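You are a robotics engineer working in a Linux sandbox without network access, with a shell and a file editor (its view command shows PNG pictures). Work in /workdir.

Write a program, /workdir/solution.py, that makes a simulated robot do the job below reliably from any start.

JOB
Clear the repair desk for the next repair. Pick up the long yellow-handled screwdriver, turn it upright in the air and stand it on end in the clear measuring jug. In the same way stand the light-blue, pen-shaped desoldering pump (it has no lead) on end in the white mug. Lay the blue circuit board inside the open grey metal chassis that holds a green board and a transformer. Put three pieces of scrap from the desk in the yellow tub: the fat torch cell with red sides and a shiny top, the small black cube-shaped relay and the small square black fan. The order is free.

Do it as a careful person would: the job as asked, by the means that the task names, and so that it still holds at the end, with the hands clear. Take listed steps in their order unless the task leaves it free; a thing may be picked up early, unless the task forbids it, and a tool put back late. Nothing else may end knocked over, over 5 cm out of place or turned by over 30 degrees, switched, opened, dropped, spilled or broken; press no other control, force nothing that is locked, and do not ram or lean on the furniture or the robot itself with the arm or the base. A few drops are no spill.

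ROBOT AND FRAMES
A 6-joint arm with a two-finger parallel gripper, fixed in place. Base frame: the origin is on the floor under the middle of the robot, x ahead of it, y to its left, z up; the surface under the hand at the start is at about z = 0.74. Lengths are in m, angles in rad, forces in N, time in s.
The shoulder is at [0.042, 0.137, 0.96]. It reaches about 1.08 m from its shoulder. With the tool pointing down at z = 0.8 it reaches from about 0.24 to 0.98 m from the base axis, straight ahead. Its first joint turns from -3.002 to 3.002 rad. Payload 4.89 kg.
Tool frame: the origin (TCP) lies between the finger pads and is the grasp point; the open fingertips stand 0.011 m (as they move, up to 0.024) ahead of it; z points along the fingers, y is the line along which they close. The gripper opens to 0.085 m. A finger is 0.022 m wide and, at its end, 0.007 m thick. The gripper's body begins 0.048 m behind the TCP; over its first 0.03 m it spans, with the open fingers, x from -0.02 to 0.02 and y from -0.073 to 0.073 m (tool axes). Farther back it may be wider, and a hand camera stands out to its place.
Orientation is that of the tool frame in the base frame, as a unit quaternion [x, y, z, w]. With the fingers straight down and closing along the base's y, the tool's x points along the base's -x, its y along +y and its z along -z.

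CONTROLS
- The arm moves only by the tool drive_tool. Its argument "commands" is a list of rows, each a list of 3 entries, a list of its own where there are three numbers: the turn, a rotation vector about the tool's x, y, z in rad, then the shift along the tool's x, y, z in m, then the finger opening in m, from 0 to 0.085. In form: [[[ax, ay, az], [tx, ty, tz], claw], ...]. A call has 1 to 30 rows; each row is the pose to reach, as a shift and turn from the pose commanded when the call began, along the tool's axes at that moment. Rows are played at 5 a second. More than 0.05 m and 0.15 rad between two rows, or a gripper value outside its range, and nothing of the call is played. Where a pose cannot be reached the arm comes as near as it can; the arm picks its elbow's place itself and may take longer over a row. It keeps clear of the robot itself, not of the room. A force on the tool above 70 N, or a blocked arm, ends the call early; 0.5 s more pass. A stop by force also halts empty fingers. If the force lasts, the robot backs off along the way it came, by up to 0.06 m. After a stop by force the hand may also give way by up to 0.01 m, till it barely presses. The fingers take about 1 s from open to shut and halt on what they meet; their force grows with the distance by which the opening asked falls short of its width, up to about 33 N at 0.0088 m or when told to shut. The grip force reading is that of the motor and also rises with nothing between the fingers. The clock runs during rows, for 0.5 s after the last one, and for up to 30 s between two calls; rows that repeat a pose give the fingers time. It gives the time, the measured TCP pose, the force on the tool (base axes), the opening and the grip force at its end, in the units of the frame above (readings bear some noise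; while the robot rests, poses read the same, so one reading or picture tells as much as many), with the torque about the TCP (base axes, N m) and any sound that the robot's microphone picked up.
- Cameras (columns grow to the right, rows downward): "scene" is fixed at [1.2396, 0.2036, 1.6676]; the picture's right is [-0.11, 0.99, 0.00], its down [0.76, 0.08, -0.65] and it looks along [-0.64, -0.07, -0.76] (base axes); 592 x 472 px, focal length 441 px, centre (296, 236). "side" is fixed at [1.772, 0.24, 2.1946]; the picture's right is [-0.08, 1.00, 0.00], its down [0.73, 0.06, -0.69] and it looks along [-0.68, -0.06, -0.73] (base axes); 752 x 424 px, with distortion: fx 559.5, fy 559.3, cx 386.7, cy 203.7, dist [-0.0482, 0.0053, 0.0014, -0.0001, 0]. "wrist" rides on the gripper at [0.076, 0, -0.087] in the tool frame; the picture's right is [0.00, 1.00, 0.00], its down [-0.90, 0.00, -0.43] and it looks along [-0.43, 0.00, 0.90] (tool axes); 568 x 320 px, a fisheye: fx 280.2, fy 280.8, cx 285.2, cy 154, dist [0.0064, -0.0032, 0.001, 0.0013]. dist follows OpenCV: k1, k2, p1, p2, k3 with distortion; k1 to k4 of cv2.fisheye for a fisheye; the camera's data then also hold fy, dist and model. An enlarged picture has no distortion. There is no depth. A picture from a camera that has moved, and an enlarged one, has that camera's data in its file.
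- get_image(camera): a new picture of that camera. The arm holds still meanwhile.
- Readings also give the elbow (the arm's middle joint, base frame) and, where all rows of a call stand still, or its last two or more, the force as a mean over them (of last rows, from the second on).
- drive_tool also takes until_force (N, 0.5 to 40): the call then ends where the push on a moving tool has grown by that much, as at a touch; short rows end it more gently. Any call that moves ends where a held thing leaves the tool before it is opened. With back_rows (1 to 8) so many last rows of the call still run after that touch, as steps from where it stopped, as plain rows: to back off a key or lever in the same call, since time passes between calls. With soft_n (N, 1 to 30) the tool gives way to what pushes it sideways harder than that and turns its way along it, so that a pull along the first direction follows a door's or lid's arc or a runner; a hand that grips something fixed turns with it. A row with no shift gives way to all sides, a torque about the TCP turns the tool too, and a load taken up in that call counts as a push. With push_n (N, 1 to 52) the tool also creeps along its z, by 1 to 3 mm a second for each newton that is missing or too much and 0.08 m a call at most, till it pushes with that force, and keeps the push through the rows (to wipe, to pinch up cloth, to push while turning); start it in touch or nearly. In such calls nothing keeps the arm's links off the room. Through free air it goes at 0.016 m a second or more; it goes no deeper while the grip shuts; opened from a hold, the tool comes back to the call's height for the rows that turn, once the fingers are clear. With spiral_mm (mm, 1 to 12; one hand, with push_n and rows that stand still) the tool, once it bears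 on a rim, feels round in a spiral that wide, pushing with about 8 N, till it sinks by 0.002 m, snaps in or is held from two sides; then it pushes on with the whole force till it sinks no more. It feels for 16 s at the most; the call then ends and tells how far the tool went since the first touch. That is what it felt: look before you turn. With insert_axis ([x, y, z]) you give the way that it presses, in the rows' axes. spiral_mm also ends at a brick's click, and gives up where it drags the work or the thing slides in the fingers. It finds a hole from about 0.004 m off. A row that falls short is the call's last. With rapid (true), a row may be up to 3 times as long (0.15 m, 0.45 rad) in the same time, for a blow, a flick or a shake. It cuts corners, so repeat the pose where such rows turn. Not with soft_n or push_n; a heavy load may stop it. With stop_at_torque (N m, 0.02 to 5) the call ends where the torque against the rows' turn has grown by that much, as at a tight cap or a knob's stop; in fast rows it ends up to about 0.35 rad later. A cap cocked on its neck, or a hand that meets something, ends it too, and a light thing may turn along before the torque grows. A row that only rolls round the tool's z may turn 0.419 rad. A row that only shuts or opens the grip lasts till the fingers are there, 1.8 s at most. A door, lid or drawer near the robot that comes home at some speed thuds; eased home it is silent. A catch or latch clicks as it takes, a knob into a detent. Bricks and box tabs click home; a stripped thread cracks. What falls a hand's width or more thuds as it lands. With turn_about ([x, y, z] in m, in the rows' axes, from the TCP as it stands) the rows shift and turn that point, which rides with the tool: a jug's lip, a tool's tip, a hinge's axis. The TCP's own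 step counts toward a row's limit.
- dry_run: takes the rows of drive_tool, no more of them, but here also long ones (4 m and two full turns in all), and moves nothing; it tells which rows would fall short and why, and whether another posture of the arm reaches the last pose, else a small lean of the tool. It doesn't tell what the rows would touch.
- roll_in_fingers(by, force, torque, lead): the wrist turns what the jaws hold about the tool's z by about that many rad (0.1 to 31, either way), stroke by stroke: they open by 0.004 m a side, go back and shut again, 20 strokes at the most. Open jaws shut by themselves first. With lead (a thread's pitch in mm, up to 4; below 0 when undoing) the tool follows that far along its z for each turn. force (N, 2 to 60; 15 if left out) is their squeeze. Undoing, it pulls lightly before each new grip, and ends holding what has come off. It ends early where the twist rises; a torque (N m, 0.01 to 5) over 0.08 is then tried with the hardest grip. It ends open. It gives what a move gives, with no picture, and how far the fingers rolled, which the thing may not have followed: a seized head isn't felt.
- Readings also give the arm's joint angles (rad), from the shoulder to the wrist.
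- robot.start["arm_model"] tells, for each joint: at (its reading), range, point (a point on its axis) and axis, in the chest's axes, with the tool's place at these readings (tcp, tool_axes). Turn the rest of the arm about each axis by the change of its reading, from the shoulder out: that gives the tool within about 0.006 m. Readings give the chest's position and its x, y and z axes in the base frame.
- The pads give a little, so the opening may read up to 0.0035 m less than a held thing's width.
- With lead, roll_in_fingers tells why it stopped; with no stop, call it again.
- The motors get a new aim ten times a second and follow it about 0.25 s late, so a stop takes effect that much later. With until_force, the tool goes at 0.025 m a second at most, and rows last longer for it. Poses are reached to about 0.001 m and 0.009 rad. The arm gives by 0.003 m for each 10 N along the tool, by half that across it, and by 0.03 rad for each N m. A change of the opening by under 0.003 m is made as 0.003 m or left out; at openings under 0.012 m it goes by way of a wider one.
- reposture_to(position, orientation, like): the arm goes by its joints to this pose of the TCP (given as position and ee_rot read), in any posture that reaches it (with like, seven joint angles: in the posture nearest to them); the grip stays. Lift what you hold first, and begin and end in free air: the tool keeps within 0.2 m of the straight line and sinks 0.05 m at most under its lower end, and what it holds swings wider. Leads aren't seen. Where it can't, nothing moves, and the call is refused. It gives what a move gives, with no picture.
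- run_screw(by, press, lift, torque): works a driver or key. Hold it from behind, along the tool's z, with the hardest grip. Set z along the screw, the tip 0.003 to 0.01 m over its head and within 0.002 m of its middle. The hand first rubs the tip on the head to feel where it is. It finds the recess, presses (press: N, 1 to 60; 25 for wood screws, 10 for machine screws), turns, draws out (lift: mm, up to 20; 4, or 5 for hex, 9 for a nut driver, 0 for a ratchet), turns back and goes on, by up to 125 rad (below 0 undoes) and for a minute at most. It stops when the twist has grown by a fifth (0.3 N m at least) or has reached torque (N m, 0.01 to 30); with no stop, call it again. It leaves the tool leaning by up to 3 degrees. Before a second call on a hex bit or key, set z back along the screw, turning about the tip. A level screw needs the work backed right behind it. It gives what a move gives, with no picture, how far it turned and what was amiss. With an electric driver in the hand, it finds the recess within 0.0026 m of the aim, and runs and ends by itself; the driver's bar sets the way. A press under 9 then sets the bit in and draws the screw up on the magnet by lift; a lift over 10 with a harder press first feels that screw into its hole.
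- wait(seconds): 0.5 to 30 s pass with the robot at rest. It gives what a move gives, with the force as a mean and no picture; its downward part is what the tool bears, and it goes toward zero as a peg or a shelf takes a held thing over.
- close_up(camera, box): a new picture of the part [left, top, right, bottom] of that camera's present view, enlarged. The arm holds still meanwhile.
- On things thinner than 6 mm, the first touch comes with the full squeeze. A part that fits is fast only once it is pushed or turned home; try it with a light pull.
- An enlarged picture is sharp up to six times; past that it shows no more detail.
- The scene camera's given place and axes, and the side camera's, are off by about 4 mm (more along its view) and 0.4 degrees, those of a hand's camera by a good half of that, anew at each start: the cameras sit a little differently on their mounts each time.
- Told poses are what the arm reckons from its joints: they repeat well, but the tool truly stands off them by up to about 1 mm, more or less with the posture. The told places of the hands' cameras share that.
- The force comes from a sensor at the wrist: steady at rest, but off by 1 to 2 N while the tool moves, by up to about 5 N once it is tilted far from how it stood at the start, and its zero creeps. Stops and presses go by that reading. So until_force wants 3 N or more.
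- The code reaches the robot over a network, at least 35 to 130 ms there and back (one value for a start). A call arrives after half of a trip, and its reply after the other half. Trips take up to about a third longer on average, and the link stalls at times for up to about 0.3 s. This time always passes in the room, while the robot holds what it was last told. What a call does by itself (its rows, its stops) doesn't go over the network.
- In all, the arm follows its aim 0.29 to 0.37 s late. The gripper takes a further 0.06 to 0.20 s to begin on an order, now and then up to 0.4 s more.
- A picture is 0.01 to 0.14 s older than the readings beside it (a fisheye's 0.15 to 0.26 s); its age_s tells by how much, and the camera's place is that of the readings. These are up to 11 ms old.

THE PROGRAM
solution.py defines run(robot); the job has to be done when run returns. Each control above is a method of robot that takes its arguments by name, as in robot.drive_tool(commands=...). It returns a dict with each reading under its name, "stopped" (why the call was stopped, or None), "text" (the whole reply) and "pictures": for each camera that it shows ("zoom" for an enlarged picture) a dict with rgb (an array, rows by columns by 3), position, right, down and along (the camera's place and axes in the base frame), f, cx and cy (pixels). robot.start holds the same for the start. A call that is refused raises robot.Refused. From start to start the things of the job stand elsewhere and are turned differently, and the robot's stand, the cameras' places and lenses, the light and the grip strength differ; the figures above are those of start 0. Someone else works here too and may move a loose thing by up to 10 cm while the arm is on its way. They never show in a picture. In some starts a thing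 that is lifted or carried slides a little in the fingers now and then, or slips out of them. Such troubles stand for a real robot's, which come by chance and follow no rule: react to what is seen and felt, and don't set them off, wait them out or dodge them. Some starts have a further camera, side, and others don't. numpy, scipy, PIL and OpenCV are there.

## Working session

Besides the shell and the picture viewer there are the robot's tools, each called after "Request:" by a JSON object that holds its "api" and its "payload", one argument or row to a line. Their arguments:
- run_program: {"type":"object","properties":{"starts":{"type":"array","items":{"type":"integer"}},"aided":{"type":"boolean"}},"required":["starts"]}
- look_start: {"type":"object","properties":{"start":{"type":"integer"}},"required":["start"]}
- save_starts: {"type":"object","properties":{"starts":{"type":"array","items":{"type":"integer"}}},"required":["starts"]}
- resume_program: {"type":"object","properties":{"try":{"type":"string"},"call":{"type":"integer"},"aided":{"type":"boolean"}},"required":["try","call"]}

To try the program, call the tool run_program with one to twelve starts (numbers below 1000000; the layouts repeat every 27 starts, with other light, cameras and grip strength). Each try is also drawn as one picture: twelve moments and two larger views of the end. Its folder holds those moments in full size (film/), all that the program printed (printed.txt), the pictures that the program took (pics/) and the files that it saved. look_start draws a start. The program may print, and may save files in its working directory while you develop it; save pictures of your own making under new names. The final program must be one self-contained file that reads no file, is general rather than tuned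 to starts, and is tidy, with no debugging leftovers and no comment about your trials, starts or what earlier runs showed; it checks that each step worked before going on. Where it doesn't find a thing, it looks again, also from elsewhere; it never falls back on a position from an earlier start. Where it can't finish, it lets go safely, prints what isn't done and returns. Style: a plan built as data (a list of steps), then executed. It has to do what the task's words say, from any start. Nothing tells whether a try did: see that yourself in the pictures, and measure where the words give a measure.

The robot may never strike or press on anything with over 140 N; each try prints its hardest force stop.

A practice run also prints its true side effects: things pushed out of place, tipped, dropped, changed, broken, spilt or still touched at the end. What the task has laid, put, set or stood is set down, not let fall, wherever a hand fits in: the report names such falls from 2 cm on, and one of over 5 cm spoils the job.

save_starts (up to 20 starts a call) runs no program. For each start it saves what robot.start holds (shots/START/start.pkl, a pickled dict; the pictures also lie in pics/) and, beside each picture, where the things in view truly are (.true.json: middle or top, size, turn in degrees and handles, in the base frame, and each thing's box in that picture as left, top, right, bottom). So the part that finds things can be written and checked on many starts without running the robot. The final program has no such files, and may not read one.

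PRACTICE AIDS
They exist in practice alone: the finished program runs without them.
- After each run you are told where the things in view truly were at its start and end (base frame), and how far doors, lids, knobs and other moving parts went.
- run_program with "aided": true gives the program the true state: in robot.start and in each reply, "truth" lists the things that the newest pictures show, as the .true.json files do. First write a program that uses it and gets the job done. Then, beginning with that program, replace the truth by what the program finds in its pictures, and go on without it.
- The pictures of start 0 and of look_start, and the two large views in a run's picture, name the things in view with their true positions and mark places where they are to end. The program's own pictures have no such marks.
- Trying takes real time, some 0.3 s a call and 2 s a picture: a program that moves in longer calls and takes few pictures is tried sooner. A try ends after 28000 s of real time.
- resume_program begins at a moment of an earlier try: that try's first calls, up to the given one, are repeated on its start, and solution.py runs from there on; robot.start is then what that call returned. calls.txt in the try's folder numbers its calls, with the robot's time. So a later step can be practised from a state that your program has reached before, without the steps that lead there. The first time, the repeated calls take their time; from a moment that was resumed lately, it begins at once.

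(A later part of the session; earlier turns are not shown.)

Request:
{"api": "run_program", "payload": {
  "starts": [1042,1043,1044,1045,1046,1047,1048,1049,1050,1052,1053,1054]
}}

```text
start 1042: the program ran to its end; ended at 437 s after 192 calls; force stops 0; side effects: none; picture: runs/036_start1042/film.png
truly, at the start (base frame, m): red torch cell middle [0.534, 0.431, 0.771], turned 139.0 degrees; flat cell tub middle [0.65, -0.16, 0.78], turned -90.0 degrees; blunt flat screwdriver middle [0.408, 0.304, 0.75], turned 91.0 degrees; jug top [0.721, 0.018, 0.744], turned -90.0 degrees; desoldering pump middle [0.276, 0.427, 0.75], turned 53.0 degrees; test mug top [0.35, 0.073, 0.747], turned 106.0 degrees; circuit board middle [0.843, -0.155, 0.747], turned 54.0 degrees; open receiver chassis middle [0.41, -0.135, 0.772], turned -82.0 degrees; relay middle [0.742, -0.274, 0.752], turned -79.0 degrees; salvaged fan middle [1.014, -0.135, 0.75], turned 45.0 degrees; test mug middle [0.345, 0.09, 0.787], turned 106.0 degrees; pliers middle [0.507, 0.124, 0.748], turned -90.0 degrees; stubby screwdriver middle [0.59, 0.1, 0.756], turned -80.0 degrees; open-backed remote power button middle [0.603, 0.228, 0.764], slid to -0.0 (shut 0.0, open 0.003); remote tester middle [0.695, 0.125, 0.777], turned -115.0 degrees; measuring jug middle [0.721, 0.004, 0.812], turned -90.0 degrees
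truly, at the end (base frame, m): red torch cell middle [0.651, -0.192, 0.795], turned 65.0 degrees; flat cell tub middle [0.65, -0.16, 0.78], turned -90.0 degrees; blunt flat screwdriver middle [0.761, 0.016, 0.845], turned 176.0 degrees; jug top [0.721, 0.018, 0.744], turned -90.0 degrees; desoldering pump middle [0.333, 0.054, 0.837], turned 46.0 degrees; test mug top [0.35, 0.073, 0.747], turned 106.0 degrees; circuit board middle [0.372, -0.199, 0.752], turned 1.0 degrees; open receiver chassis middle [0.41, -0.135, 0.772], turned -82.0 degrees; relay middle [0.657, -0.114, 0.755], turned -174.0 degrees; salvaged fan middle [0.658, -0.167, 0.754], turned -91.0 degrees
truly, parts that move: open-backed remote power button slides from 0 (shut) to 3 (open) mm: -0 at the start, -0 to -0 on the way, -0 at the end; capacitor tester test button slides from 0 (shut) to 3 (open) mm: -0 at the start, -0 to -0 on the way, -0 at the end; bench power supply power switch turns from 0 (shut) to 44 (open) degrees: -0 at the start, -0 to -0 on the way, -0 at the end; yellow clamp lamp top switch turns from 0 (shut) to 44 (open) degrees: -0 at the start, -0 to -0 on the way, -0 at the end; second salvaged fan rotor turns from 0 (shut) to 360 (open) degrees: -0 at the start, -0 to 0.1 on the way, 0.1 at the end; remote tester power switch turns from 0 (shut) to 44 (open) degrees: -0 at the start, -0 to -0 on the way, -0 at the end; repair desk right drawer slides from 0 (shut) to 390 (open) mm: 0 at the start, 0 to 0 on the way, 0 at the end; capacitor discharger discharge button slides from 0 (shut) to 3 (open) mm: -0 at the start, -0 to -0 on the way, -0 at the end

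start 1043: the program ran to its end; ended at 434 s after 189 calls; force stops 0; side effects: none; picture: runs/036_start1043/film.png
truly, at the start (base frame, m): red torch cell middle [0.179, 0.39, 0.771], turned -44.0 degrees; flat cell tub middle [0.753, 0.309, 0.78], turned 130.0 degrees; blunt flat screwdriver middle [0.143, 0.357, 0.75], turned -47.0 degrees; jug top [0.567, 0.452, 0.744], turned -45.0 degrees; desoldering pump middle [-0.006, 0.525, 0.75], turned 117.0 degrees; circuit board middle [0.643, 0.582, 0.747], turned 35.0 degrees; open receiver chassis middle [0.416, 0.029, 0.772], turned -47.0 degrees; relay middle [0.884, 0.433, 0.752], turned 97.0 degrees; salvaged fan middle [0.886, 0.565, 0.75], turned 48.0 degrees; remote tester middle [0.473, 0.509, 0.777], turned -70.0 degrees; remote tester power switch middle [0.449, 0.464, 0.771], turned to -0.0 degrees (shut 0.0, open 44.0); measuring jug middle [0.577, 0.442, 0.812], turned -45.0 degrees; open-backed remote power button middle [0.335, 0.517, 0.764], slid to -0.0 (shut 0.0, open 0.003); stubby screwdriver middle [0.417, 0.417, 0.756], turned -35.0 degrees; capacitor tester test button middle [0.514, 0.775, 0.94], slid to -0.0 (shut 0.0, open 0.003); pliers middle [0.342, 0.376, 0.748], turned -45.0 degrees
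truly, at the end (base frame, m): red torch cell middle [0.739, 0.319, 0.795], turned -78.0 degrees; flat cell tub middle [0.753, 0.309, 0.78], turned 130.0 degrees; blunt flat screwdriver middle [0.528, 0.475, 0.845], turned -28.0 degrees; jug top [0.567, 0.452, 0.744], turned -45.0 degrees; desoldering pump middle [0.273, 0.171, 0.837], turned 97.0 degrees; test mug top [0.271, 0.197, 0.747], turned 171.0 degrees; circuit board middle [0.421, -0.046, 0.752], turned -145.0 degrees; open receiver chassis middle [0.416, 0.029, 0.772], turned -47.0 degrees; relay middle [0.771, 0.28, 0.755], turned 36.0 degrees; salvaged fan middle [0.758, 0.329, 0.754], turned 130.0 degrees
truly, parts that move: remote tester power switch turns from 0 (shut) to 44 (open) degrees: -0 at the start, -0 to -0 on the way, -0 at the end; open-backed remote power button slides from 0 (shut) to 3 (open) mm: -0 at the start, -0 to -0 on the way, -0 at the end; capacitor tester test button slides from 0 (shut) to 3 (open) mm: -0 at the start, -0 to -0 on the way, -0 at the end; bench power supply power switch turns from 0 (shut) to 44 (open) degrees: -0 at the start, -0 to -0 on the way, -0 at the end; yellow clamp lamp top switch turns from 0 (shut) to 44 (open) degrees: -0 at the start, -0 to -0 on the way, -0 at the end; second salvaged fan rotor turns from 0 (shut) to 360 (open) degrees: -0 at the start, -0 to 0.1 on the way, 0.1 at the end; capacitor discharger discharge button slides from 0 (shut) to 3 (open) mm: -0 at the start, -0 to -0 on the way, -0 at the end; repair desk right drawer slides from 0 (shut) to 390 (open) mm: 0 at the start, 0 to 0 on the way, 0 at the end

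start 1044: the program ran to its end; ended at 405 s after 192 calls; force stops 0; side effects: none; picture: runs/036_start1044/film.png
truly, at the start (base frame, m): red torch cell middle [0.276, -0.084, 0.771], turned 98.0 degrees; flat cell tub middle [0.805, -0.348, 0.78], turned 0.0 degrees; blunt flat screwdriver middle [0.369, 0.01, 0.75], turned 180.0 degrees; jug top [0.721, -0.182, 0.744], turned -90.0 degrees; desoldering pump middle [0.317, 0.23, 0.75], turned 65.0 degrees; test mug top [0.361, -0.076, 0.747], turned 11.0 degrees; circuit board middle [1.0, -0.341, 0.747], turned 34.0 degrees; open receiver chassis middle [0.332, -0.276, 0.772], turned -2.0 degrees; relay middle [0.916, -0.244, 0.752], turned 163.0 degrees; salvaged fan middle [0.904, -0.158, 0.75], turned 96.0 degrees; relay middle [0.62, 0.22, 0.752], turned -70.0 degrees; blue torch cell middle [0.67, 0.37, 0.771], turned -90.0 degrees; yellow penlight cell middle [0.546, 0.134, 0.759], turned -152.0 degrees; medium capacitor middle [0.7, 0.195, 0.76], turned -90.0 degrees; open-backed remote middle [0.57, 0.09, 0.751], turned -152.0 degrees; small motor middle [0.735, 0.38, 0.761], turned -90.0 degrees
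truly, at the end (base frame, m): red torch cell middle [0.843, -0.344, 0.775], turned -80.0 degrees; flat cell tub middle [0.805, -0.348, 0.78], turned 0.0 degrees; blunt flat screwdriver middle [0.759, -0.17, 0.844], turned -158.0 degrees; jug top [0.721, -0.182, 0.744], turned -90.0 degrees; desoldering pump middle [0.365, -0.051, 0.837], turned -102.0 degrees; circuit board middle [0.395, -0.33, 0.751], turned 1.0 degrees; open receiver chassis middle [0.332, -0.276, 0.772], turned -2.0 degrees; relay middle [0.792, -0.374, 0.756], turned 5.0 degrees; salvaged fan middle [0.795, -0.331, 0.754], turned 90.0 degrees
truly, parts that move: bench power supply voltage knob turns from -90 (shut) to 90 (open) degrees: -90 at the start, -90 to -90 on the way, -90 at the end; bench power supply power switch turns from 0 (shut) to 44 (open) degrees: -0 at the start, -0 to -0 on the way, -0 at the end; capacitor tester test button slides from 0 (shut) to 3 (open) mm: -0 at the start, -0 to -0 on the way, -0 at the end; yellow clamp lamp top switch turns from 0 (shut) to 44 (open) degrees: -0 at the start, -0 to -0 on the way, -0 at the end; second salvaged fan rotor turns from 0 (shut) to 360 (open) degrees: -0 at the start, -0 to -0 on the way, 0 at the end; remote tester power switch turns from 0 (shut) to 44 (open) degrees: -0 at the start, -0 to -0 on the way, -0 at the end; capacitor discharger discharge button slides from 0 (shut) to 3 (open) mm: -0 at the start, -0 to -0 on the way, -0 at the end; open-backed remote power button slides from 0 (shut) to 3 (open) mm: -0 at the start, -0 to -0 on the way, -0 at the end

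start 1045: the program ran to its end; ended at 1020 s after 433 calls; force stops 0; side effects: none; picture: runs/036_start1045/film.png
truly, at the start (base frame, m): red torch cell middle [0.392, 0.058, 0.771], turned 72.0 degrees; flat cell tub middle [0.75, -0.36, 0.78], turned -90.0 degrees; blunt flat screwdriver middle [0.469, 0.01, 0.75], turned 180.0 degrees; jug top [0.858, -0.214, 0.744], turned 177.0 degrees; desoldering pump middle [0.505, 0.163, 0.75], turned 161.0 degrees; circuit board middle [0.869, -0.389, 0.747], turned -148.0 degrees; open receiver chassis middle [0.435, -0.324, 0.772], turned 97.0 degrees; relay middle [0.944, -0.092, 0.752], turned -9.0 degrees; salvaged fan middle [1.036, -0.327, 0.75], turned -9.0 degrees; test mug middle [0.51, -0.091, 0.787], turned 80.0 degrees; ring choke middle [0.572, -0.509, 0.747], turned 94.0 degrees
truly, at the end (base frame, m): red torch cell middle [0.747, -0.358, 0.775], turned 2.0 degrees; flat cell tub middle [0.749, -0.36, 0.78], turned -91.0 degrees; blunt flat screwdriver middle [0.884, -0.25, 0.845], turned 126.0 degrees; jug top [0.859, -0.215, 0.744], turned 177.0 degrees; desoldering pump middle [0.519, -0.092, 0.837], turned -132.0 degrees; circuit board middle [0.476, -0.257, 0.752], turned -2.0 degrees; open receiver chassis middle [0.435, -0.324, 0.772], turned 97.0 degrees; relay middle [0.755, -0.393, 0.756], turned -99.0 degrees; salvaged fan middle [0.851, -0.398, 0.75], turned -9.0 degrees
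truly, parts that move: yellow clamp lamp top switch turns from 0 (shut) to 44 (open) degrees: -0 at the start, -0 to -0 on the way, -0 at the end; capacitor tester test button slides from 0 (shut) to 3 (open) mm: -0 at the start, -0 to -0 on the way, -0 at the end; remote tester power switch turns from 0 (shut) to 44 (open) degrees: -0 at the start, -0 to -0 on the way, -0 at the end; open-backed remote power button slides from 0 (shut) to 3 (open) mm: -0 at the start, -0 to -0 on the way, -0 at the end; second salvaged fan rotor turns from 0 (shut) to 360 (open) degrees: -0 at the start, -0.5 to 8.1 on the way, 6.8 at the end; repair desk right drawer slides from 0 (shut) to 390 (open) mm: 0 at the start, 0 to 0 on the way, 0 at the end; capacitor discharger discharge button slides from 0 (shut) to 3 (open) mm: -0 at the start, -0 to -0 on the way, -0 at the end
Not done: put the fan in the tub (the fan slipped out of the fingers).

start 1046: the program did not end by itself; ended at 38 s after 29 calls; force stops 0; side effects: none; picture: runs/036_start1046/film.png
truly, at the start (base frame, m): red torch cell middle [0.132, 0.655, 0.771], turned -17.0 degrees; flat cell tub middle [0.653, 0.288, 0.78], turned 41.0 degrees; blunt flat screwdriver middle [0.161, 0.487, 0.75], turned 144.0 degrees; jug top [0.603, 0.487, 0.744], turned -45.0 degrees; desoldering pump middle [0.038, 0.38, 0.75], turned 132.0 degrees; test mug top [0.248, 0.282, 0.747], turned -21.0 degrees; circuit board middle [0.824, 0.31, 0.747], turned -146.0 degrees; open receiver chassis middle [0.453, 0.124, 0.772], turned -153.0 degrees; relay middle [0.701, 0.721, 0.752], turned -83.0 degrees; salvaged fan middle [0.692, 0.6, 0.75], turned -31.0 degrees; test mug middle [0.265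, 0.276, 0.787], turned -21.0 degrees; pliers middle [0.377, 0.411, 0.748], turned -45.0 degrees; stubby screwdriver middle [0.453, 0.453, 0.756], turned -35.0 degrees; open-backed remote power button middle [0.371, 0.552, 0.764], slid to -0.0 (shut 0.0, open 0.003); remote tester middle [0.509, 0.544, 0.777], turned -70.0 degrees; open-backed remote middle [0.304, 0.573, 0.751], turned -107.0 degrees
truly, at the end (base frame, m): red torch cell middle [0.132, 0.655, 0.771], turned -17.0 degrees; flat cell tub middle [0.653, 0.288, 0.78], turned 41.0 degrees; blunt flat screwdriver middle [0.161, 0.487, 0.75], turned 144.0 degrees; jug top [0.603, 0.487, 0.744], turned -45.0 degrees; desoldering pump middle [0.038, 0.38, 0.75], turned 132.0 degrees; test mug top [0.248, 0.282, 0.747], turned -21.0 degrees; circuit board middle [0.824, 0.31, 0.747], turned -146.0 degrees; open receiver chassis middle [0.453, 0.124, 0.772], turned -153.0 degrees; relay middle [0.701, 0.721, 0.752], turned -83.0 degrees; salvaged fan middle [0.692, 0.6, 0.75], turned -31.0 degrees
truly, parts that move: open-backed remote power button slides from 0 (shut) to 3 (open) mm: -0 at the start, -0 to -0 on the way, -0 at the end; yellow clamp lamp top switch turns from 0 (shut) to 44 (open) degrees: -0 at the start, -0 to -0 on the way, -0 at the end; capacitor tester test button slides from 0 (shut) to 3 (open) mm: -0 at the start, -0 to -0 on the way, -0 at the end

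start 1047: the program ran to its end; ended at 622 s after 274 calls; force stops 0; side effects: none; picture: runs/036_start1047/film.png
truly, at the start (base frame, m): red torch cell middle [0.047, 0.549, 0.771], turned 45.0 degrees; flat cell tub middle [0.554, 0.336, 0.78], turned -49.0 degrees; blunt flat screwdriver middle [0.169, 0.401, 0.75], turned -48.0 degrees; jug top [0.741, 0.443, 0.744], turned -50.0 degrees; desoldering pump middle [-0.001, 0.43, 0.75], turned -75.0 degrees; circuit board middle [0.864, 0.216, 0.747], turned -48.0 degrees; open receiver chassis middle [0.456, 0.124, 0.772], turned -37.0 degrees; relay middle [0.68, 0.651, 0.752], turned -49.0 degrees; salvaged fan middle [0.906, 0.497, 0.75], turned 13.0 degrees; yellow clamp lamp top switch middle [0.799, 0.183, 1.153], turned to -0.0 degrees (shut 0.0, open 44.0); ring choke middle [0.622, 0.045, 0.747], turned 139.0 degrees; speaker driver middle [0.744, 0.112, 0.757], turned -84.0 degrees; test mug middle [0.274, 0.249, 0.787], turned -45.0 degrees; thick copper wire spool middle [0.736, 0.005, 0.77], turned 4.0 degrees; stubby screwdriver middle [0.417, 0.417, 0.756], turned -35.0 degrees; remote tester power switch middle [0.449, 0.464, 0.771], turned to -0.0 degrees (shut 0.0, open 44.0)
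truly, at the end (base frame, m): red torch cell middle [0.582, 0.312, 0.792], turned -55.0 degrees; flat cell tub middle [0.554, 0.335, 0.78], turned -49.0 degrees; blunt flat screwdriver middle [0.779, 0.425, 0.845], turned 145.0 degrees; jug top [0.741, 0.443, 0.744], turned -50.0 degrees; desoldering pump middle [0.259, 0.236, 0.836], turned 98.0 degrees; test mug top [0.262, 0.262, 0.747], turned -45.0 degrees; circuit board middle [0.421, 0.175, 0.768], turned -78.0 degrees; open receiver chassis middle [0.456, 0.124, 0.772], turned -37.0 degrees; relay middle [0.543, 0.349, 0.776], turned -106.0 degrees; salvaged fan middle [0.539, 0.331, 0.754], turned -138.0 degrees; yellow clamp lamp top switch middle [0.799, 0.183, 1.153], turned to -0.0 degrees (shut 0.0, open 44.0)
truly, parts that move: yellow clamp lamp top switch turns from 0 (shut) to 44 (open) degrees: -0 at the start, -0 to -0 on the way, -0 at the end; remote tester power switch turns from 0 (shut) to 44 (open) degrees: -0 at the start, -0 to -0 on the way, -0 at the end; capacitor tester test button slides from 0 (shut) to 3 (open) mm: -0 at the start, -0 to -0 on the way, -0 at the end; bench power supply power switch turns from 0 (shut) to 44 (open) degrees: -0 at the start, -0 to -0 on the way, -0 at the end; second salvaged fan rotor turns from 0 (shut) to 360 (open) degrees: -0 at the start, -4 to 3.6 on the way, 1.7 at the end; open-backed remote power button slides from 0 (shut) to 3 (open) mm: -0 at the start, -0 to -0 on the way, -0 at the end; capacitor discharger discharge button slides from 0 (shut) to 3 (open) mm: -0 at the start, -0 to -0 on the way, -0 at the end

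start 1048: the program ran to its end; ended at 460 s after 205 calls; force stops 0; side effects: none; picture: runs/036_start1048/film.png
truly, at the start (base frame, m): red torch cell middle [0.049, 0.474, 0.771], turned 105.0 degrees; flat cell tub middle [0.714, 0.161, 0.78], turned 166.0 degrees; blunt flat screwdriver middle [0.254, 0.268, 0.75], turned -135.0 degrees; jug top [0.638, 0.381, 0.744], turned -45.0 degrees; desoldering pump middle [0.003, 0.377, 0.75], turned -49.0 degrees; test mug top [0.302, 0.204, 0.747], turned -48.0 degrees; circuit board middle [0.851, 0.357, 0.747], turned 180.0 degrees; open receiver chassis middle [0.518, -0.058, 0.772], turned 136.0 degrees; relay middle [0.75, 0.508, 0.752], turned 94.0 degrees; salvaged fan middle [0.972, 0.464, 0.75], turned 119.0 degrees; measuring jug middle [0.648, 0.371, 0.812], turned -45.0 degrees; remote tester power switch middle [0.52, 0.393, 0.771], turned to -0.0 degrees (shut 0.0, open 44.0); stubby screwdriver middle [0.488, 0.346, 0.756], turned -35.0 degrees; remote tester middle [0.544, 0.438, 0.777], turned -70.0 degrees; pliers middle [0.412, 0.305, 0.748], turned -45.0 degrees; test mug middle [0.314, 0.191, 0.787], turned -48.0 degrees
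truly, at the end (base frame, m): red torch cell middle [0.717, 0.161, 0.78], turned -9.0 degrees; flat cell tub middle [0.714, 0.161, 0.78], turned 166.0 degrees; blunt flat screwdriver middle [0.66, 0.417, 0.845], turned -122.0 degrees; jug top [0.638, 0.381, 0.744], turned -45.0 degrees; desoldering pump middle [0.304, 0.179, 0.837], turned -82.0 degrees; test mug top [0.302, 0.202, 0.747], turned -47.0 degrees; circuit board middle [0.51, 0.03, 0.751], turned 141.0 degrees; open receiver chassis middle [0.518, -0.058, 0.772], turned 136.0 degrees; relay middle [0.678, 0.182, 0.766], turned 157.0 degrees; salvaged fan middle [0.726, 0.171, 0.754], turned -13.0 degrees
truly, parts that move: remote tester power switch turns from 0 (shut) to 44 (open) degrees: -0 at the start, -0 to -0 on the way, -0 at the end; yellow clamp lamp top switch turns from 0 (shut) to 44 (open) degrees: -0 at the start, -0 to -0 on the way, -0 at the end; capacitor tester test button slides from 0 (shut) to 3 (open) mm: -0 at the start, -0 to -0 on the way, -0 at the end; bench power supply power switch turns from 0 (shut) to 44 (open) degrees: -0 at the start, -0 to -0 on the way, -0 at the end; bench power supply voltage knob turns from -90 (shut) to 90 (open) degrees: -90 at the start, -90 to -90 on the way, -90 at the end; second salvaged fan rotor turns from 0 (shut) to 360 (open) degrees: -0 at the start, -1.9 to -0 on the way, -1.9 at the end; open-backed remote power button slides from 0 (shut) to 3 (open) mm: -0 at the start, -0 to -0 on the way, -0 at the end; capacitor discharger discharge button slides from 0 (shut) to 3 (open) mm: -0 at the start, -0 to -0 on the way, -0 at the end

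start 1049: the program ran to its end; ended at 401 s after 180 calls; force stops 0; side effects: none; picture: runs/036_start1049/film.png
truly, at the start (base frame, m): red torch cell middle [0.444, -0.041, 0.771], turned -27.0 degrees; flat cell tub middle [0.627, -0.265, 0.78], turned 170.0 degrees; blunt flat screwdriver middle [0.403, 0.303, 0.75], turned 103.0 degrees; jug top [0.721, -0.082, 0.744], turned -90.0 degrees; desoldering pump middle [0.262, 0.176, 0.75], turned -99.0 degrees; test mug top [0.351, 0.012, 0.747], turned -148.0 degrees; circuit board middle [0.859, -0.239, 0.747], turned 144.0 degrees; open receiver chassis middle [0.374, -0.269, 0.772], turned 0.0 degrees; relay middle [0.869, 0.048, 0.752], turned -8.0 degrees; salvaged fan middle [0.997, -0.284, 0.75], turned -176.0 degrees; ring choke middle [0.472, -0.409, 0.747], turned 94.0 degrees; thick copper wire spool middle [0.523, -0.517, 0.77], turned -41.0 degrees; yellow clamp lamp top switch middle [0.694, -0.435, 1.153], turned to -0.0 degrees (shut 0.0, open 44.0); speaker driver middle [0.605, -0.447, 0.757], turned -129.0 degrees; test mug middle [0.336, 0.002, 0.787], turned -148.0 degrees; circuit board middle [0.357, -0.632, 0.747], turned 0.0 degrees
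truly, at the end (base frame, m): red torch cell middle [0.613, -0.245, 0.795], turned -57.0 degrees; flat cell tub middle [0.627, -0.265, 0.78], turned 170.0 degrees; blunt flat screwdriver middle [0.729, -0.082, 0.83], turned -172.0 degrees; jug top [0.72, -0.082, 0.744], turned -90.0 degrees; desoldering pump middle [0.36, -0.003, 0.825], turned 132.0 degrees; circuit board middle [0.426, -0.324, 0.755], turned -8.0 degrees; open receiver chassis middle [0.374, -0.269, 0.772], turned 0.0 degrees; relay middle [0.646, -0.267, 0.776], turned -127.0 degrees; salvaged fan middle [0.62, -0.266, 0.754], turned -9.0 degrees; yellow clamp lamp top switch middle [0.694, -0.435, 1.153], turned to -0.0 degrees (shut 0.0, open 44.0)
truly, parts that move: yellow clamp lamp top switch turns from 0 (shut) to 44 (open) degrees: -0 at the start, -0 to -0 on the way, -0 at the end; capacitor tester test button slides from 0 (shut) to 3 (open) mm: -0 at the start, -0 to -0 on the way, -0 at the end; bench power supply power switch turns from 0 (shut) to 44 (open) degrees: -0 at the start, -0 to -0 on the way, -0 at the end; bench power supply voltage knob turns from -90 (shut) to 90 (open) degrees: -90 at the start, -90 to -90 on the way, -90 at the end; second salvaged fan rotor turns from 0 (shut) to 360 (open) degrees: -0 at the start, -0.1 to -0 on the way, -0.1 at the end; open-backed remote power button slides from 0 (shut) to 3 (open) mm: -0 at the start, -0 to -0 on the way, -0 at the end; capacitor discharger discharge button slides from 0 (shut) to 3 (open) mm: -0 at the start, -0 to -0 on the way, -0 at the end; remote tester power switch turns from 0 (shut) to 44 (open) degrees: -0 at the start, -0 to -0 on the way, -0 at the end

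start 1050: the program ran to its end; ended at 471 s after 221 calls; force stops 0; side effects: none; picture: runs/036_start1050/film.png
truly, at the start (base frame, m): red torch cell middle [0.042, 0.424, 0.771], turned 50.0 degrees; flat cell tub middle [0.714, 0.205, 0.78], turned -45.0 degrees; blunt flat screwdriver middle [0.212, 0.236, 0.75], turned -145.0 degrees; jug top [0.638, 0.381, 0.744], turned -45.0 degrees; desoldering pump middle [0.17, 0.415, 0.75], turned 9.0 degrees; test mug top [0.262, 0.16, 0.747], turned -44.0 degrees; circuit board middle [0.852, 0.243, 0.747], turned -179.0 degrees; open receiver chassis middle [0.52, 0.084, 0.772], turned -130.0 degrees; relay middle [0.768, 0.482, 0.752], turned -146.0 degrees; salvaged fan middle [0.967, 0.454, 0.75], turned -61.0 degrees; ring choke middle [0.693, -0.026, 0.747], turned 139.0 degrees; yellow clamp lamp top switch middle [0.869, 0.113, 1.153], turned to -0.0 degrees (shut 0.0, open 44.0); speaker driver middle [0.814, 0.041, 0.757], turned -84.0 degrees; thick copper wire spool middle [0.806, -0.066, 0.77], turned 4.0 degrees; test mug middle [0.275, 0.147, 0.787], turned -44.0 degrees; measuring jug middle [0.648, 0.371, 0.812], turned -45.0 degrees
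truly, at the end (base frame, m): red torch cell middle [0.718, 0.233, 0.795], turned 39.0 degrees; flat cell tub middle [0.714, 0.205, 0.78], turned -45.0 degrees; blunt flat screwdriver middle [0.677, 0.364, 0.845], turned 150.0 degrees; jug top [0.638, 0.381, 0.744], turned -45.0 degrees; desoldering pump middle [0.25, 0.173, 0.825], turned -39.0 degrees; test mug top [0.262, 0.16, 0.747], turned -44.0 degrees; circuit board middle [0.443, 0.063, 0.751], turned -139.0 degrees; open receiver chassis middle [0.52, 0.084, 0.772], turned -130.0 degrees; relay middle [0.726, 0.178, 0.776], turned 147.0 degrees; salvaged fan middle [0.728, 0.208, 0.754], turned -52.0 degrees; yellow clamp lamp top switch middle [0.869, 0.113, 1.153], turned to -0.0 degrees (shut 0.0, open 44.0)
truly, parts that move: yellow clamp lamp top switch turns from 0 (shut) to 44 (open) degrees: -0 at the start, -0 to -0 on the way, -0 at the end; capacitor tester test button slides from 0 (shut) to 3 (open) mm: -0 at the start, -0 to -0 on the way, -0 at the end; bench power supply power switch turns from 0 (shut) to 44 (open) degrees: -0 at the start, -0 to -0 on the way, -0 at the end; bench power supply voltage knob turns from -90 (shut) to 90 (open) degrees: -90 at the start, -90 to -90 on the way, -90 at the end; remote tester power switch turns from 0 (shut) to 44 (open) degrees: -0 at the start, -0 to -0 on the way, -0 at the end; second salvaged fan rotor turns from 0 (shut) to 360 (open) degrees: -0 at the start, -1.7 to -0 on the way, -1.7 at the end; open-backed remote power button slides from 0 (shut) to 3 (open) mm: -0 at the start, -0 to -0 on the way, -0 at the end; repair desk right drawer slides from 0 (shut) to 390 (open) mm: 0 at the start, 0 to 0 on the way, 0 at the end

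start 1052: the program ran to its end; ended at 506 s after 223 calls; force stops 0; side effects: none; picture: runs/036_start1052/film.png
truly, at the start (base frame, m): red torch cell middle [0.275, 0.664, 0.771], turned 129.0 degrees; flat cell tub middle [0.75, 0.311, 0.78], turned -45.0 degrees; blunt flat screwdriver middle [0.258, 0.424, 0.75], turned 144.0 degrees; desoldering pump middle [0.243, 0.278, 0.75], turned 148.0 degrees; circuit board middle [0.928, 0.251, 0.747], turned 31.0 degrees; open receiver chassis middle [0.535, 0.163, 0.772], turned 34.0 degrees; relay middle [0.919, 0.395, 0.752], turned 108.0 degrees; salvaged fan middle [0.76, 0.644, 0.75], turned 88.0 degrees; yellow penlight cell middle [0.326, 0.588, 0.759], turned -107.0 degrees; relay middle [0.318, 0.7, 0.752], turned -25.0 degrees; open-backed remote middle [0.375, 0.573, 0.751], turned -107.0 degrees; repair desk right drawer middle [0.21, 0.563, 0.634], slid to 0.0 (shut 0.0, open 0.39); open-backed remote power button middle [0.442, 0.552, 0.764], slid to -0.0 (shut 0.0, open 0.003); test mug middle [0.38, 0.284, 0.787], turned -45.0 degrees; blue torch cell middle [0.247, 0.841, 0.771], turned -45.0 degrees; pliers middle [0.448, 0.411, 0.748], turned -45.0 degrees
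truly, at the end (base frame, m): red torch cell middle [0.719, 0.337, 0.775], turned -87.0 degrees; flat cell tub middle [0.75, 0.311, 0.78], turned -45.0 degrees; blunt flat screwdriver middle [0.701, 0.519, 0.845], turned -132.0 degrees; jug top [0.673, 0.487, 0.744], turned -45.0 degrees; desoldering pump middle [0.351, 0.291, 0.825], turned 1.0 degrees; circuit board middle [0.616, 0.164, 0.751], turned 28.0 degrees; open receiver chassis middle [0.535, 0.163, 0.772], turned 34.0 degrees; relay middle [0.768, 0.323, 0.776], turned 136.0 degrees; salvaged fan middle [0.753, 0.303, 0.754], turned 45.0 degrees
truly, parts that move: repair desk right drawer slides from 0 (shut) to 390 (open) mm: 0 at the start, 0 to 0 on the way, 0 at the end; open-backed remote power button slides from 0 (shut) to 3 (open) mm: -0 at the start, -0 to -0 on the way, -0 at the end; yellow clamp lamp top switch turns from 0 (shut) to 44 (open) degrees: -0 at the start, -0 to -0 on the way, -0 at the end; capacitor tester test button slides from 0 (shut) to 3 (open) mm: -0 at the start, -0 to -0 on the way, -0 at the end; capacitor discharger discharge button slides from 0 (shut) to 3 (open) mm: -0 at the start, -0 to -0 on the way, -0 at the end; second salvaged fan rotor turns from 0 (shut) to 360 (open) degrees: -0 at the start, -0 to -0 on the way, -0 at the end; remote tester power switch turns from 0 (shut) to 44 (open) degrees: -0 at the start, -0 to -0 on the way, -0 at the end

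start 1053: the program ran to its end; ended at 440 s after 177 calls; force stops 0; side effects: none; picture: runs/036_start1053/film.png
truly, at the start (base frame, m): red torch cell middle [0.224, 0.358, 0.771], turned 78.0 degrees; flat cell tub middle [0.551, -0.126, 0.78], turned 83.0 degrees; blunt flat screwdriver middle [0.319, 0.26, 0.75], turned 180.0 degrees; jug top [0.714, -0.04, 0.744], turned 59.0 degrees; desoldering pump middle [0.393, 0.53, 0.75], turned -5.0 degrees; test mug top [0.259, 0.145, 0.747], turned 44.0 degrees; circuit board middle [0.942, -0.106, 0.747], turned 19.0 degrees; open receiver chassis middle [0.36, -0.085, 0.772], turned -82.0 degrees; relay middle [0.873, 0.148, 0.752], turned 39.0 degrees; salvaged fan middle [0.727, -0.201, 0.75], turned 137.0 degrees; yellow clamp lamp top switch middle [0.644, -0.285, 1.153], turned to -0.0 degrees (shut 0.0, open 44.0); thick copper wire spool middle [0.473, -0.367, 0.77], turned -41.0 degrees; speaker driver middle [0.555, -0.297, 0.757], turned -129.0 degrees; medium capacitor middle [0.561, -0.391, 0.76], turned 46.0 degrees; ring choke middle [0.422, -0.259, 0.747], turned 94.0 degrees; dead steam cleaner middle [0.86, -0.322, 0.907], turned -90.0 degrees
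truly, at the end (base frame, m): red torch cell middle [0.559, -0.084, 0.775], turned 161.0 degrees; flat cell tub middle [0.551, -0.126, 0.78], turned 83.0 degrees; blunt flat screwdriver middle [0.754, -0.053, 0.845], turned 160.0 degrees; jug top [0.714, -0.04, 0.744], turned 59.0 degrees; desoldering pump middle [0.259, 0.171, 0.837], turned -93.0 degrees; test mug top [0.259, 0.145, 0.747], turned 44.0 degrees; circuit board middle [0.366, -0.087, 0.768], turned -145.0 degrees; open receiver chassis middle [0.36, -0.085, 0.772], turned -82.0 degrees; relay middle [0.557, -0.14, 0.776], turned -2.0 degrees; salvaged fan middle [0.561, -0.135, 0.754], turned 86.0 degrees; yellow clamp lamp top switch middle [0.644, -0.285, 1.153], turned to -0.0 degrees (shut 0.0, open 44.0)
truly, parts that move: yellow clamp lamp top switch turns from 0 (shut) to 44 (open) degrees: -0 at the start, -0 to -0 on the way, -0 at the end; capacitor tester test button slides from 0 (shut) to 3 (open) mm: -0 at the start, -0 to -0 on the way, -0 at the end; bench power supply power switch turns from 0 (shut) to 44 (open) degrees: -0 at the start, -0 to -0 on the way, -0 at the end; remote tester power switch turns from 0 (shut) to 44 (open) degrees: -0 at the start, -0 to -0 on the way, -0 at the end; second salvaged fan rotor turns from 0 (shut) to 360 (open) degrees: 0 at the start, 0 to 0.4 on the way, 0.4 at the end; open-backed remote power button slides from 0 (shut) to 3 (open) mm: -0 at the start, -0 to -0 on the way, -0 at the end; repair desk right drawer slides from 0 (shut) to 390 (open) mm: 0 at the start, 0 to 0 on the way, 0 at the end; capacitor discharger discharge button slides from 0 (shut) to 3 (open) mm: -0 at the start, -0 to -0 on the way, -0 at the end

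start 1054: the program did not end by itself; ended at 35 s after 29 calls; force stops 0; side effects: none; picture: runs/036_start1054/film.png
truly, at the start (base frame, m): red torch cell middle [0.427, -0.296, 0.771], turned -52.0 degrees; flat cell tub middle [0.291, -0.734, 0.78], turned 152.0 degrees; blunt flat screwdriver middle [0.392, -0.221, 0.75], turned -154.0 degrees; jug top [0.452, -0.638, 0.744], turned -135.0 degrees; desoldering pump middle [0.549, -0.102, 0.75], turned 160.0 degrees; test mug top [0.187, -0.281, 0.747], turned -9.0 degrees; circuit board middle [0.242, -0.918, 0.747], turned -164.0 degrees; open receiver chassis middle [0.124, -0.527, 0.772], turned -127.0 degrees; relay middle [0.399, -0.925, 0.752], turned 158.0 degrees; salvaged fan middle [0.515, -0.741, 0.75], turned -89.0 degrees; test mug middle [0.204, -0.284, 0.787], turned -9.0 degrees; pliers middle [0.376, -0.412, 0.748], turned -135.0 degrees; stubby screwdriver middle [0.417, -0.488, 0.756], turned -125.0 degrees; open-backed remote power button middle [0.517, -0.406, 0.764], slid to -0.0 (shut 0.0, open 0.003); measuring jug middle [0.441, -0.648, 0.812], turned -135.0 degrees; remote tester middle [0.509, -0.544, 0.777], turned -160.0 degrees
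truly, at the end (base frame, m): red torch cell middle [0.427, -0.296, 0.771], turned -52.0 degrees; flat cell tub middle [0.291, -0.734, 0.78], turned 152.0 degrees; blunt flat screwdriver middle [0.392, -0.221, 0.75], turned -154.0 degrees; jug top [0.452, -0.638, 0.744], turned -135.0 degrees; desoldering pump middle [0.549, -0.102, 0.75], turned 160.0 degrees; test mug top [0.187, -0.281, 0.747], turned -9.0 degrees; circuit board middle [0.242, -0.918, 0.747], turned -164.0 degrees; open receiver chassis middle [0.124, -0.527, 0.772], turned -127.0 degrees; relay middle [0.399, -0.925, 0.752], turned 158.0 degrees; salvaged fan middle [0.515, -0.741, 0.75], turned -89.0 degrees
truly, parts that move: open-backed remote power button slides from 0 (shut) to 3 (open) mm: -0 at the start, -0 to -0 on the way, -0 at the end; yellow clamp lamp top switch turns from 0 (shut) to 44 (open) degrees: -0 at the start, -0 to -0 on the way, -0 at the end; capacitor tester test button slides from 0 (shut) to 3 (open) mm: -0 at the start, -0 to -0 on the way, -0 at the end; bench power supply power switch turns from 0 (shut) to 44 (open) degrees: -0 at the start, -0 to -0 on the way, -0 at the end
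```

```bash
cd /workdir && ls runs | tail -15 && for s in 1046 1054; do echo == $s; ls runs/036_start$s; cat runs/036_start$s/printed.txt | tail -20; tail -20 runs/036_start$s/log.txt 2>/dev/null; tail -5 runs/036_start$s/calls.txt; done; dmesg 2>/dev/null | tail -10
```

```text
035_start1039
035_start1040
035_start1041
036_start1042
036_start1043
036_start1044
036_start1045
036_start1046
036_start1047
036_start1048
036_start1049
036_start1050
036_start1052
036_start1053
036_start1054
== 1046
calls.txt
film
film.png
log.txt
meta.json
pics
printed.txt
solution.py
0 #-1 LEAN 0.050
1 #15 wrist shift [-2.035 -1.778 -0.515] [0.609]
3 #15 cand tub [[[0.650 0.286] 0.627]]
6 #15 cand chassis [[[0.450 0.124] 0.471]]
7 #15 cand mug [[[0.248 0.280] 0.614]]
16 #15 cand screwdriver [[[0.161 0.485] 0.698]]
17 #15 cand pump [[[0.037 0.379] 0.605]]
18 #15 cand lamp [[[0.836 0.221] 0.588]]
22 #15 cand steam cleaner [[[1.001 0.350] 0.500]]
30 #15 cabinet [0.570 0.894] 0.449 2.357
33 #15 cand jug [[[0.602 0.484] 0.491]]
35 #15 cand board [[[0.823 0.308] 0.543]]
35 #15 cand cell [[[0.132 0.653] 0.564]]
38 #15 cand fan [[[0.691 0.598] 0.444]]
41 #15 cand relay [[[0.700 0.718] 0.632] [[0.320 0.740] 0.364] [[0.853 0.082] 0.352]]
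25 37.2 s close_up
26 37.3 s close_up
27 37.5 s close_up
28 37.6 s close_up
29 37.7 s close_up
== 1054
calls.txt
film
film.png
log.txt
meta.json
pics
printed.txt
solution.py
0 #-1 LEAN 0.050
1 #15 wrist shift [-0.936 3.0 1.925] [0.581]
3 #15 cand tub [[[0.289 -0.734] 0.659]]
7 #15 cand chassis [[[0.122 -0.528] 0.440]]
8 #15 cand mug [[[0.186 -0.283] 0.609]]
11 #15 cand screwdriver [[[0.390 -0.223] 0.725]]
13 #15 cand pump [[[0.547 -0.103] 0.637]]
14 #15 cand lamp [[[0.187 -0.874] 0.592]]
19 #15 cand steam cleaner [[[0.317 -1.038] 0.521]]
25 #15 cabinet [0.858 -0.605] 0.397 0.797
28 #15 cand jug [[[0.449 -0.638] 0.450]]
29 #15 cand board [[[0.240 -0.919] 0.536]]
29 #15 cand cell [[[0.425 -0.297] 0.554]]
33 #15 cand fan [[[0.513 -0.741] 0.379] [[0.424 -0.470] 0.192] [[0.539 -0.533] 0.175]]
36 #15 cand relay [[[0.397 -0.926] 0.599] [[0.047 -0.892] 0.345] [[0.435 -0.462] 0.326]]
25 35.1 s close_up
26 35.2 s close_up
27 35.3 s close_up
28 35.3 s close_up
29 35.4 s close_up
```

```bash
cd /workdir; wc -l src/*; cat build.sh
```

```text
   117 src/a_head.py
    97 src/b_arm.py
    79 src/c_solid.py
   175 src/d_shapes.py
   180 src/e_plan.py
   132 src/g_vision.py
   161 src/h_find.py
   310 src/i_poses.py
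   114 src/i_zhand.py
   212 src/j_look.py
   269 src/k_work.py
    61 src/old_hand.txt
    26 src/probe_lib.py
    22 src/x_creep.py
     1 src/x_frames.py
    19 src/x_grip.py
     7 src/x_handpic.py
    27 src/x_lean.py
    50 src/x_probe.py
    36 src/x_survey.py
    29 src/x_touch.py
    23 src/z_dev.py
  2147 total
#!/bin/bash
# ./build.sh -> dev build (lib.py + solution.py);  ./build.sh final -> solution.py without DEV lines
cd /workdir; cat src/[a-n]_*.py src/z_dev.py > lib.py
if [ "$1" = final ]; then cat src/[a-n]_*.py | grep -v '# DEV$' > solution.py; else cp lib.py solution.py; fi
python3 -c "import solution"
```

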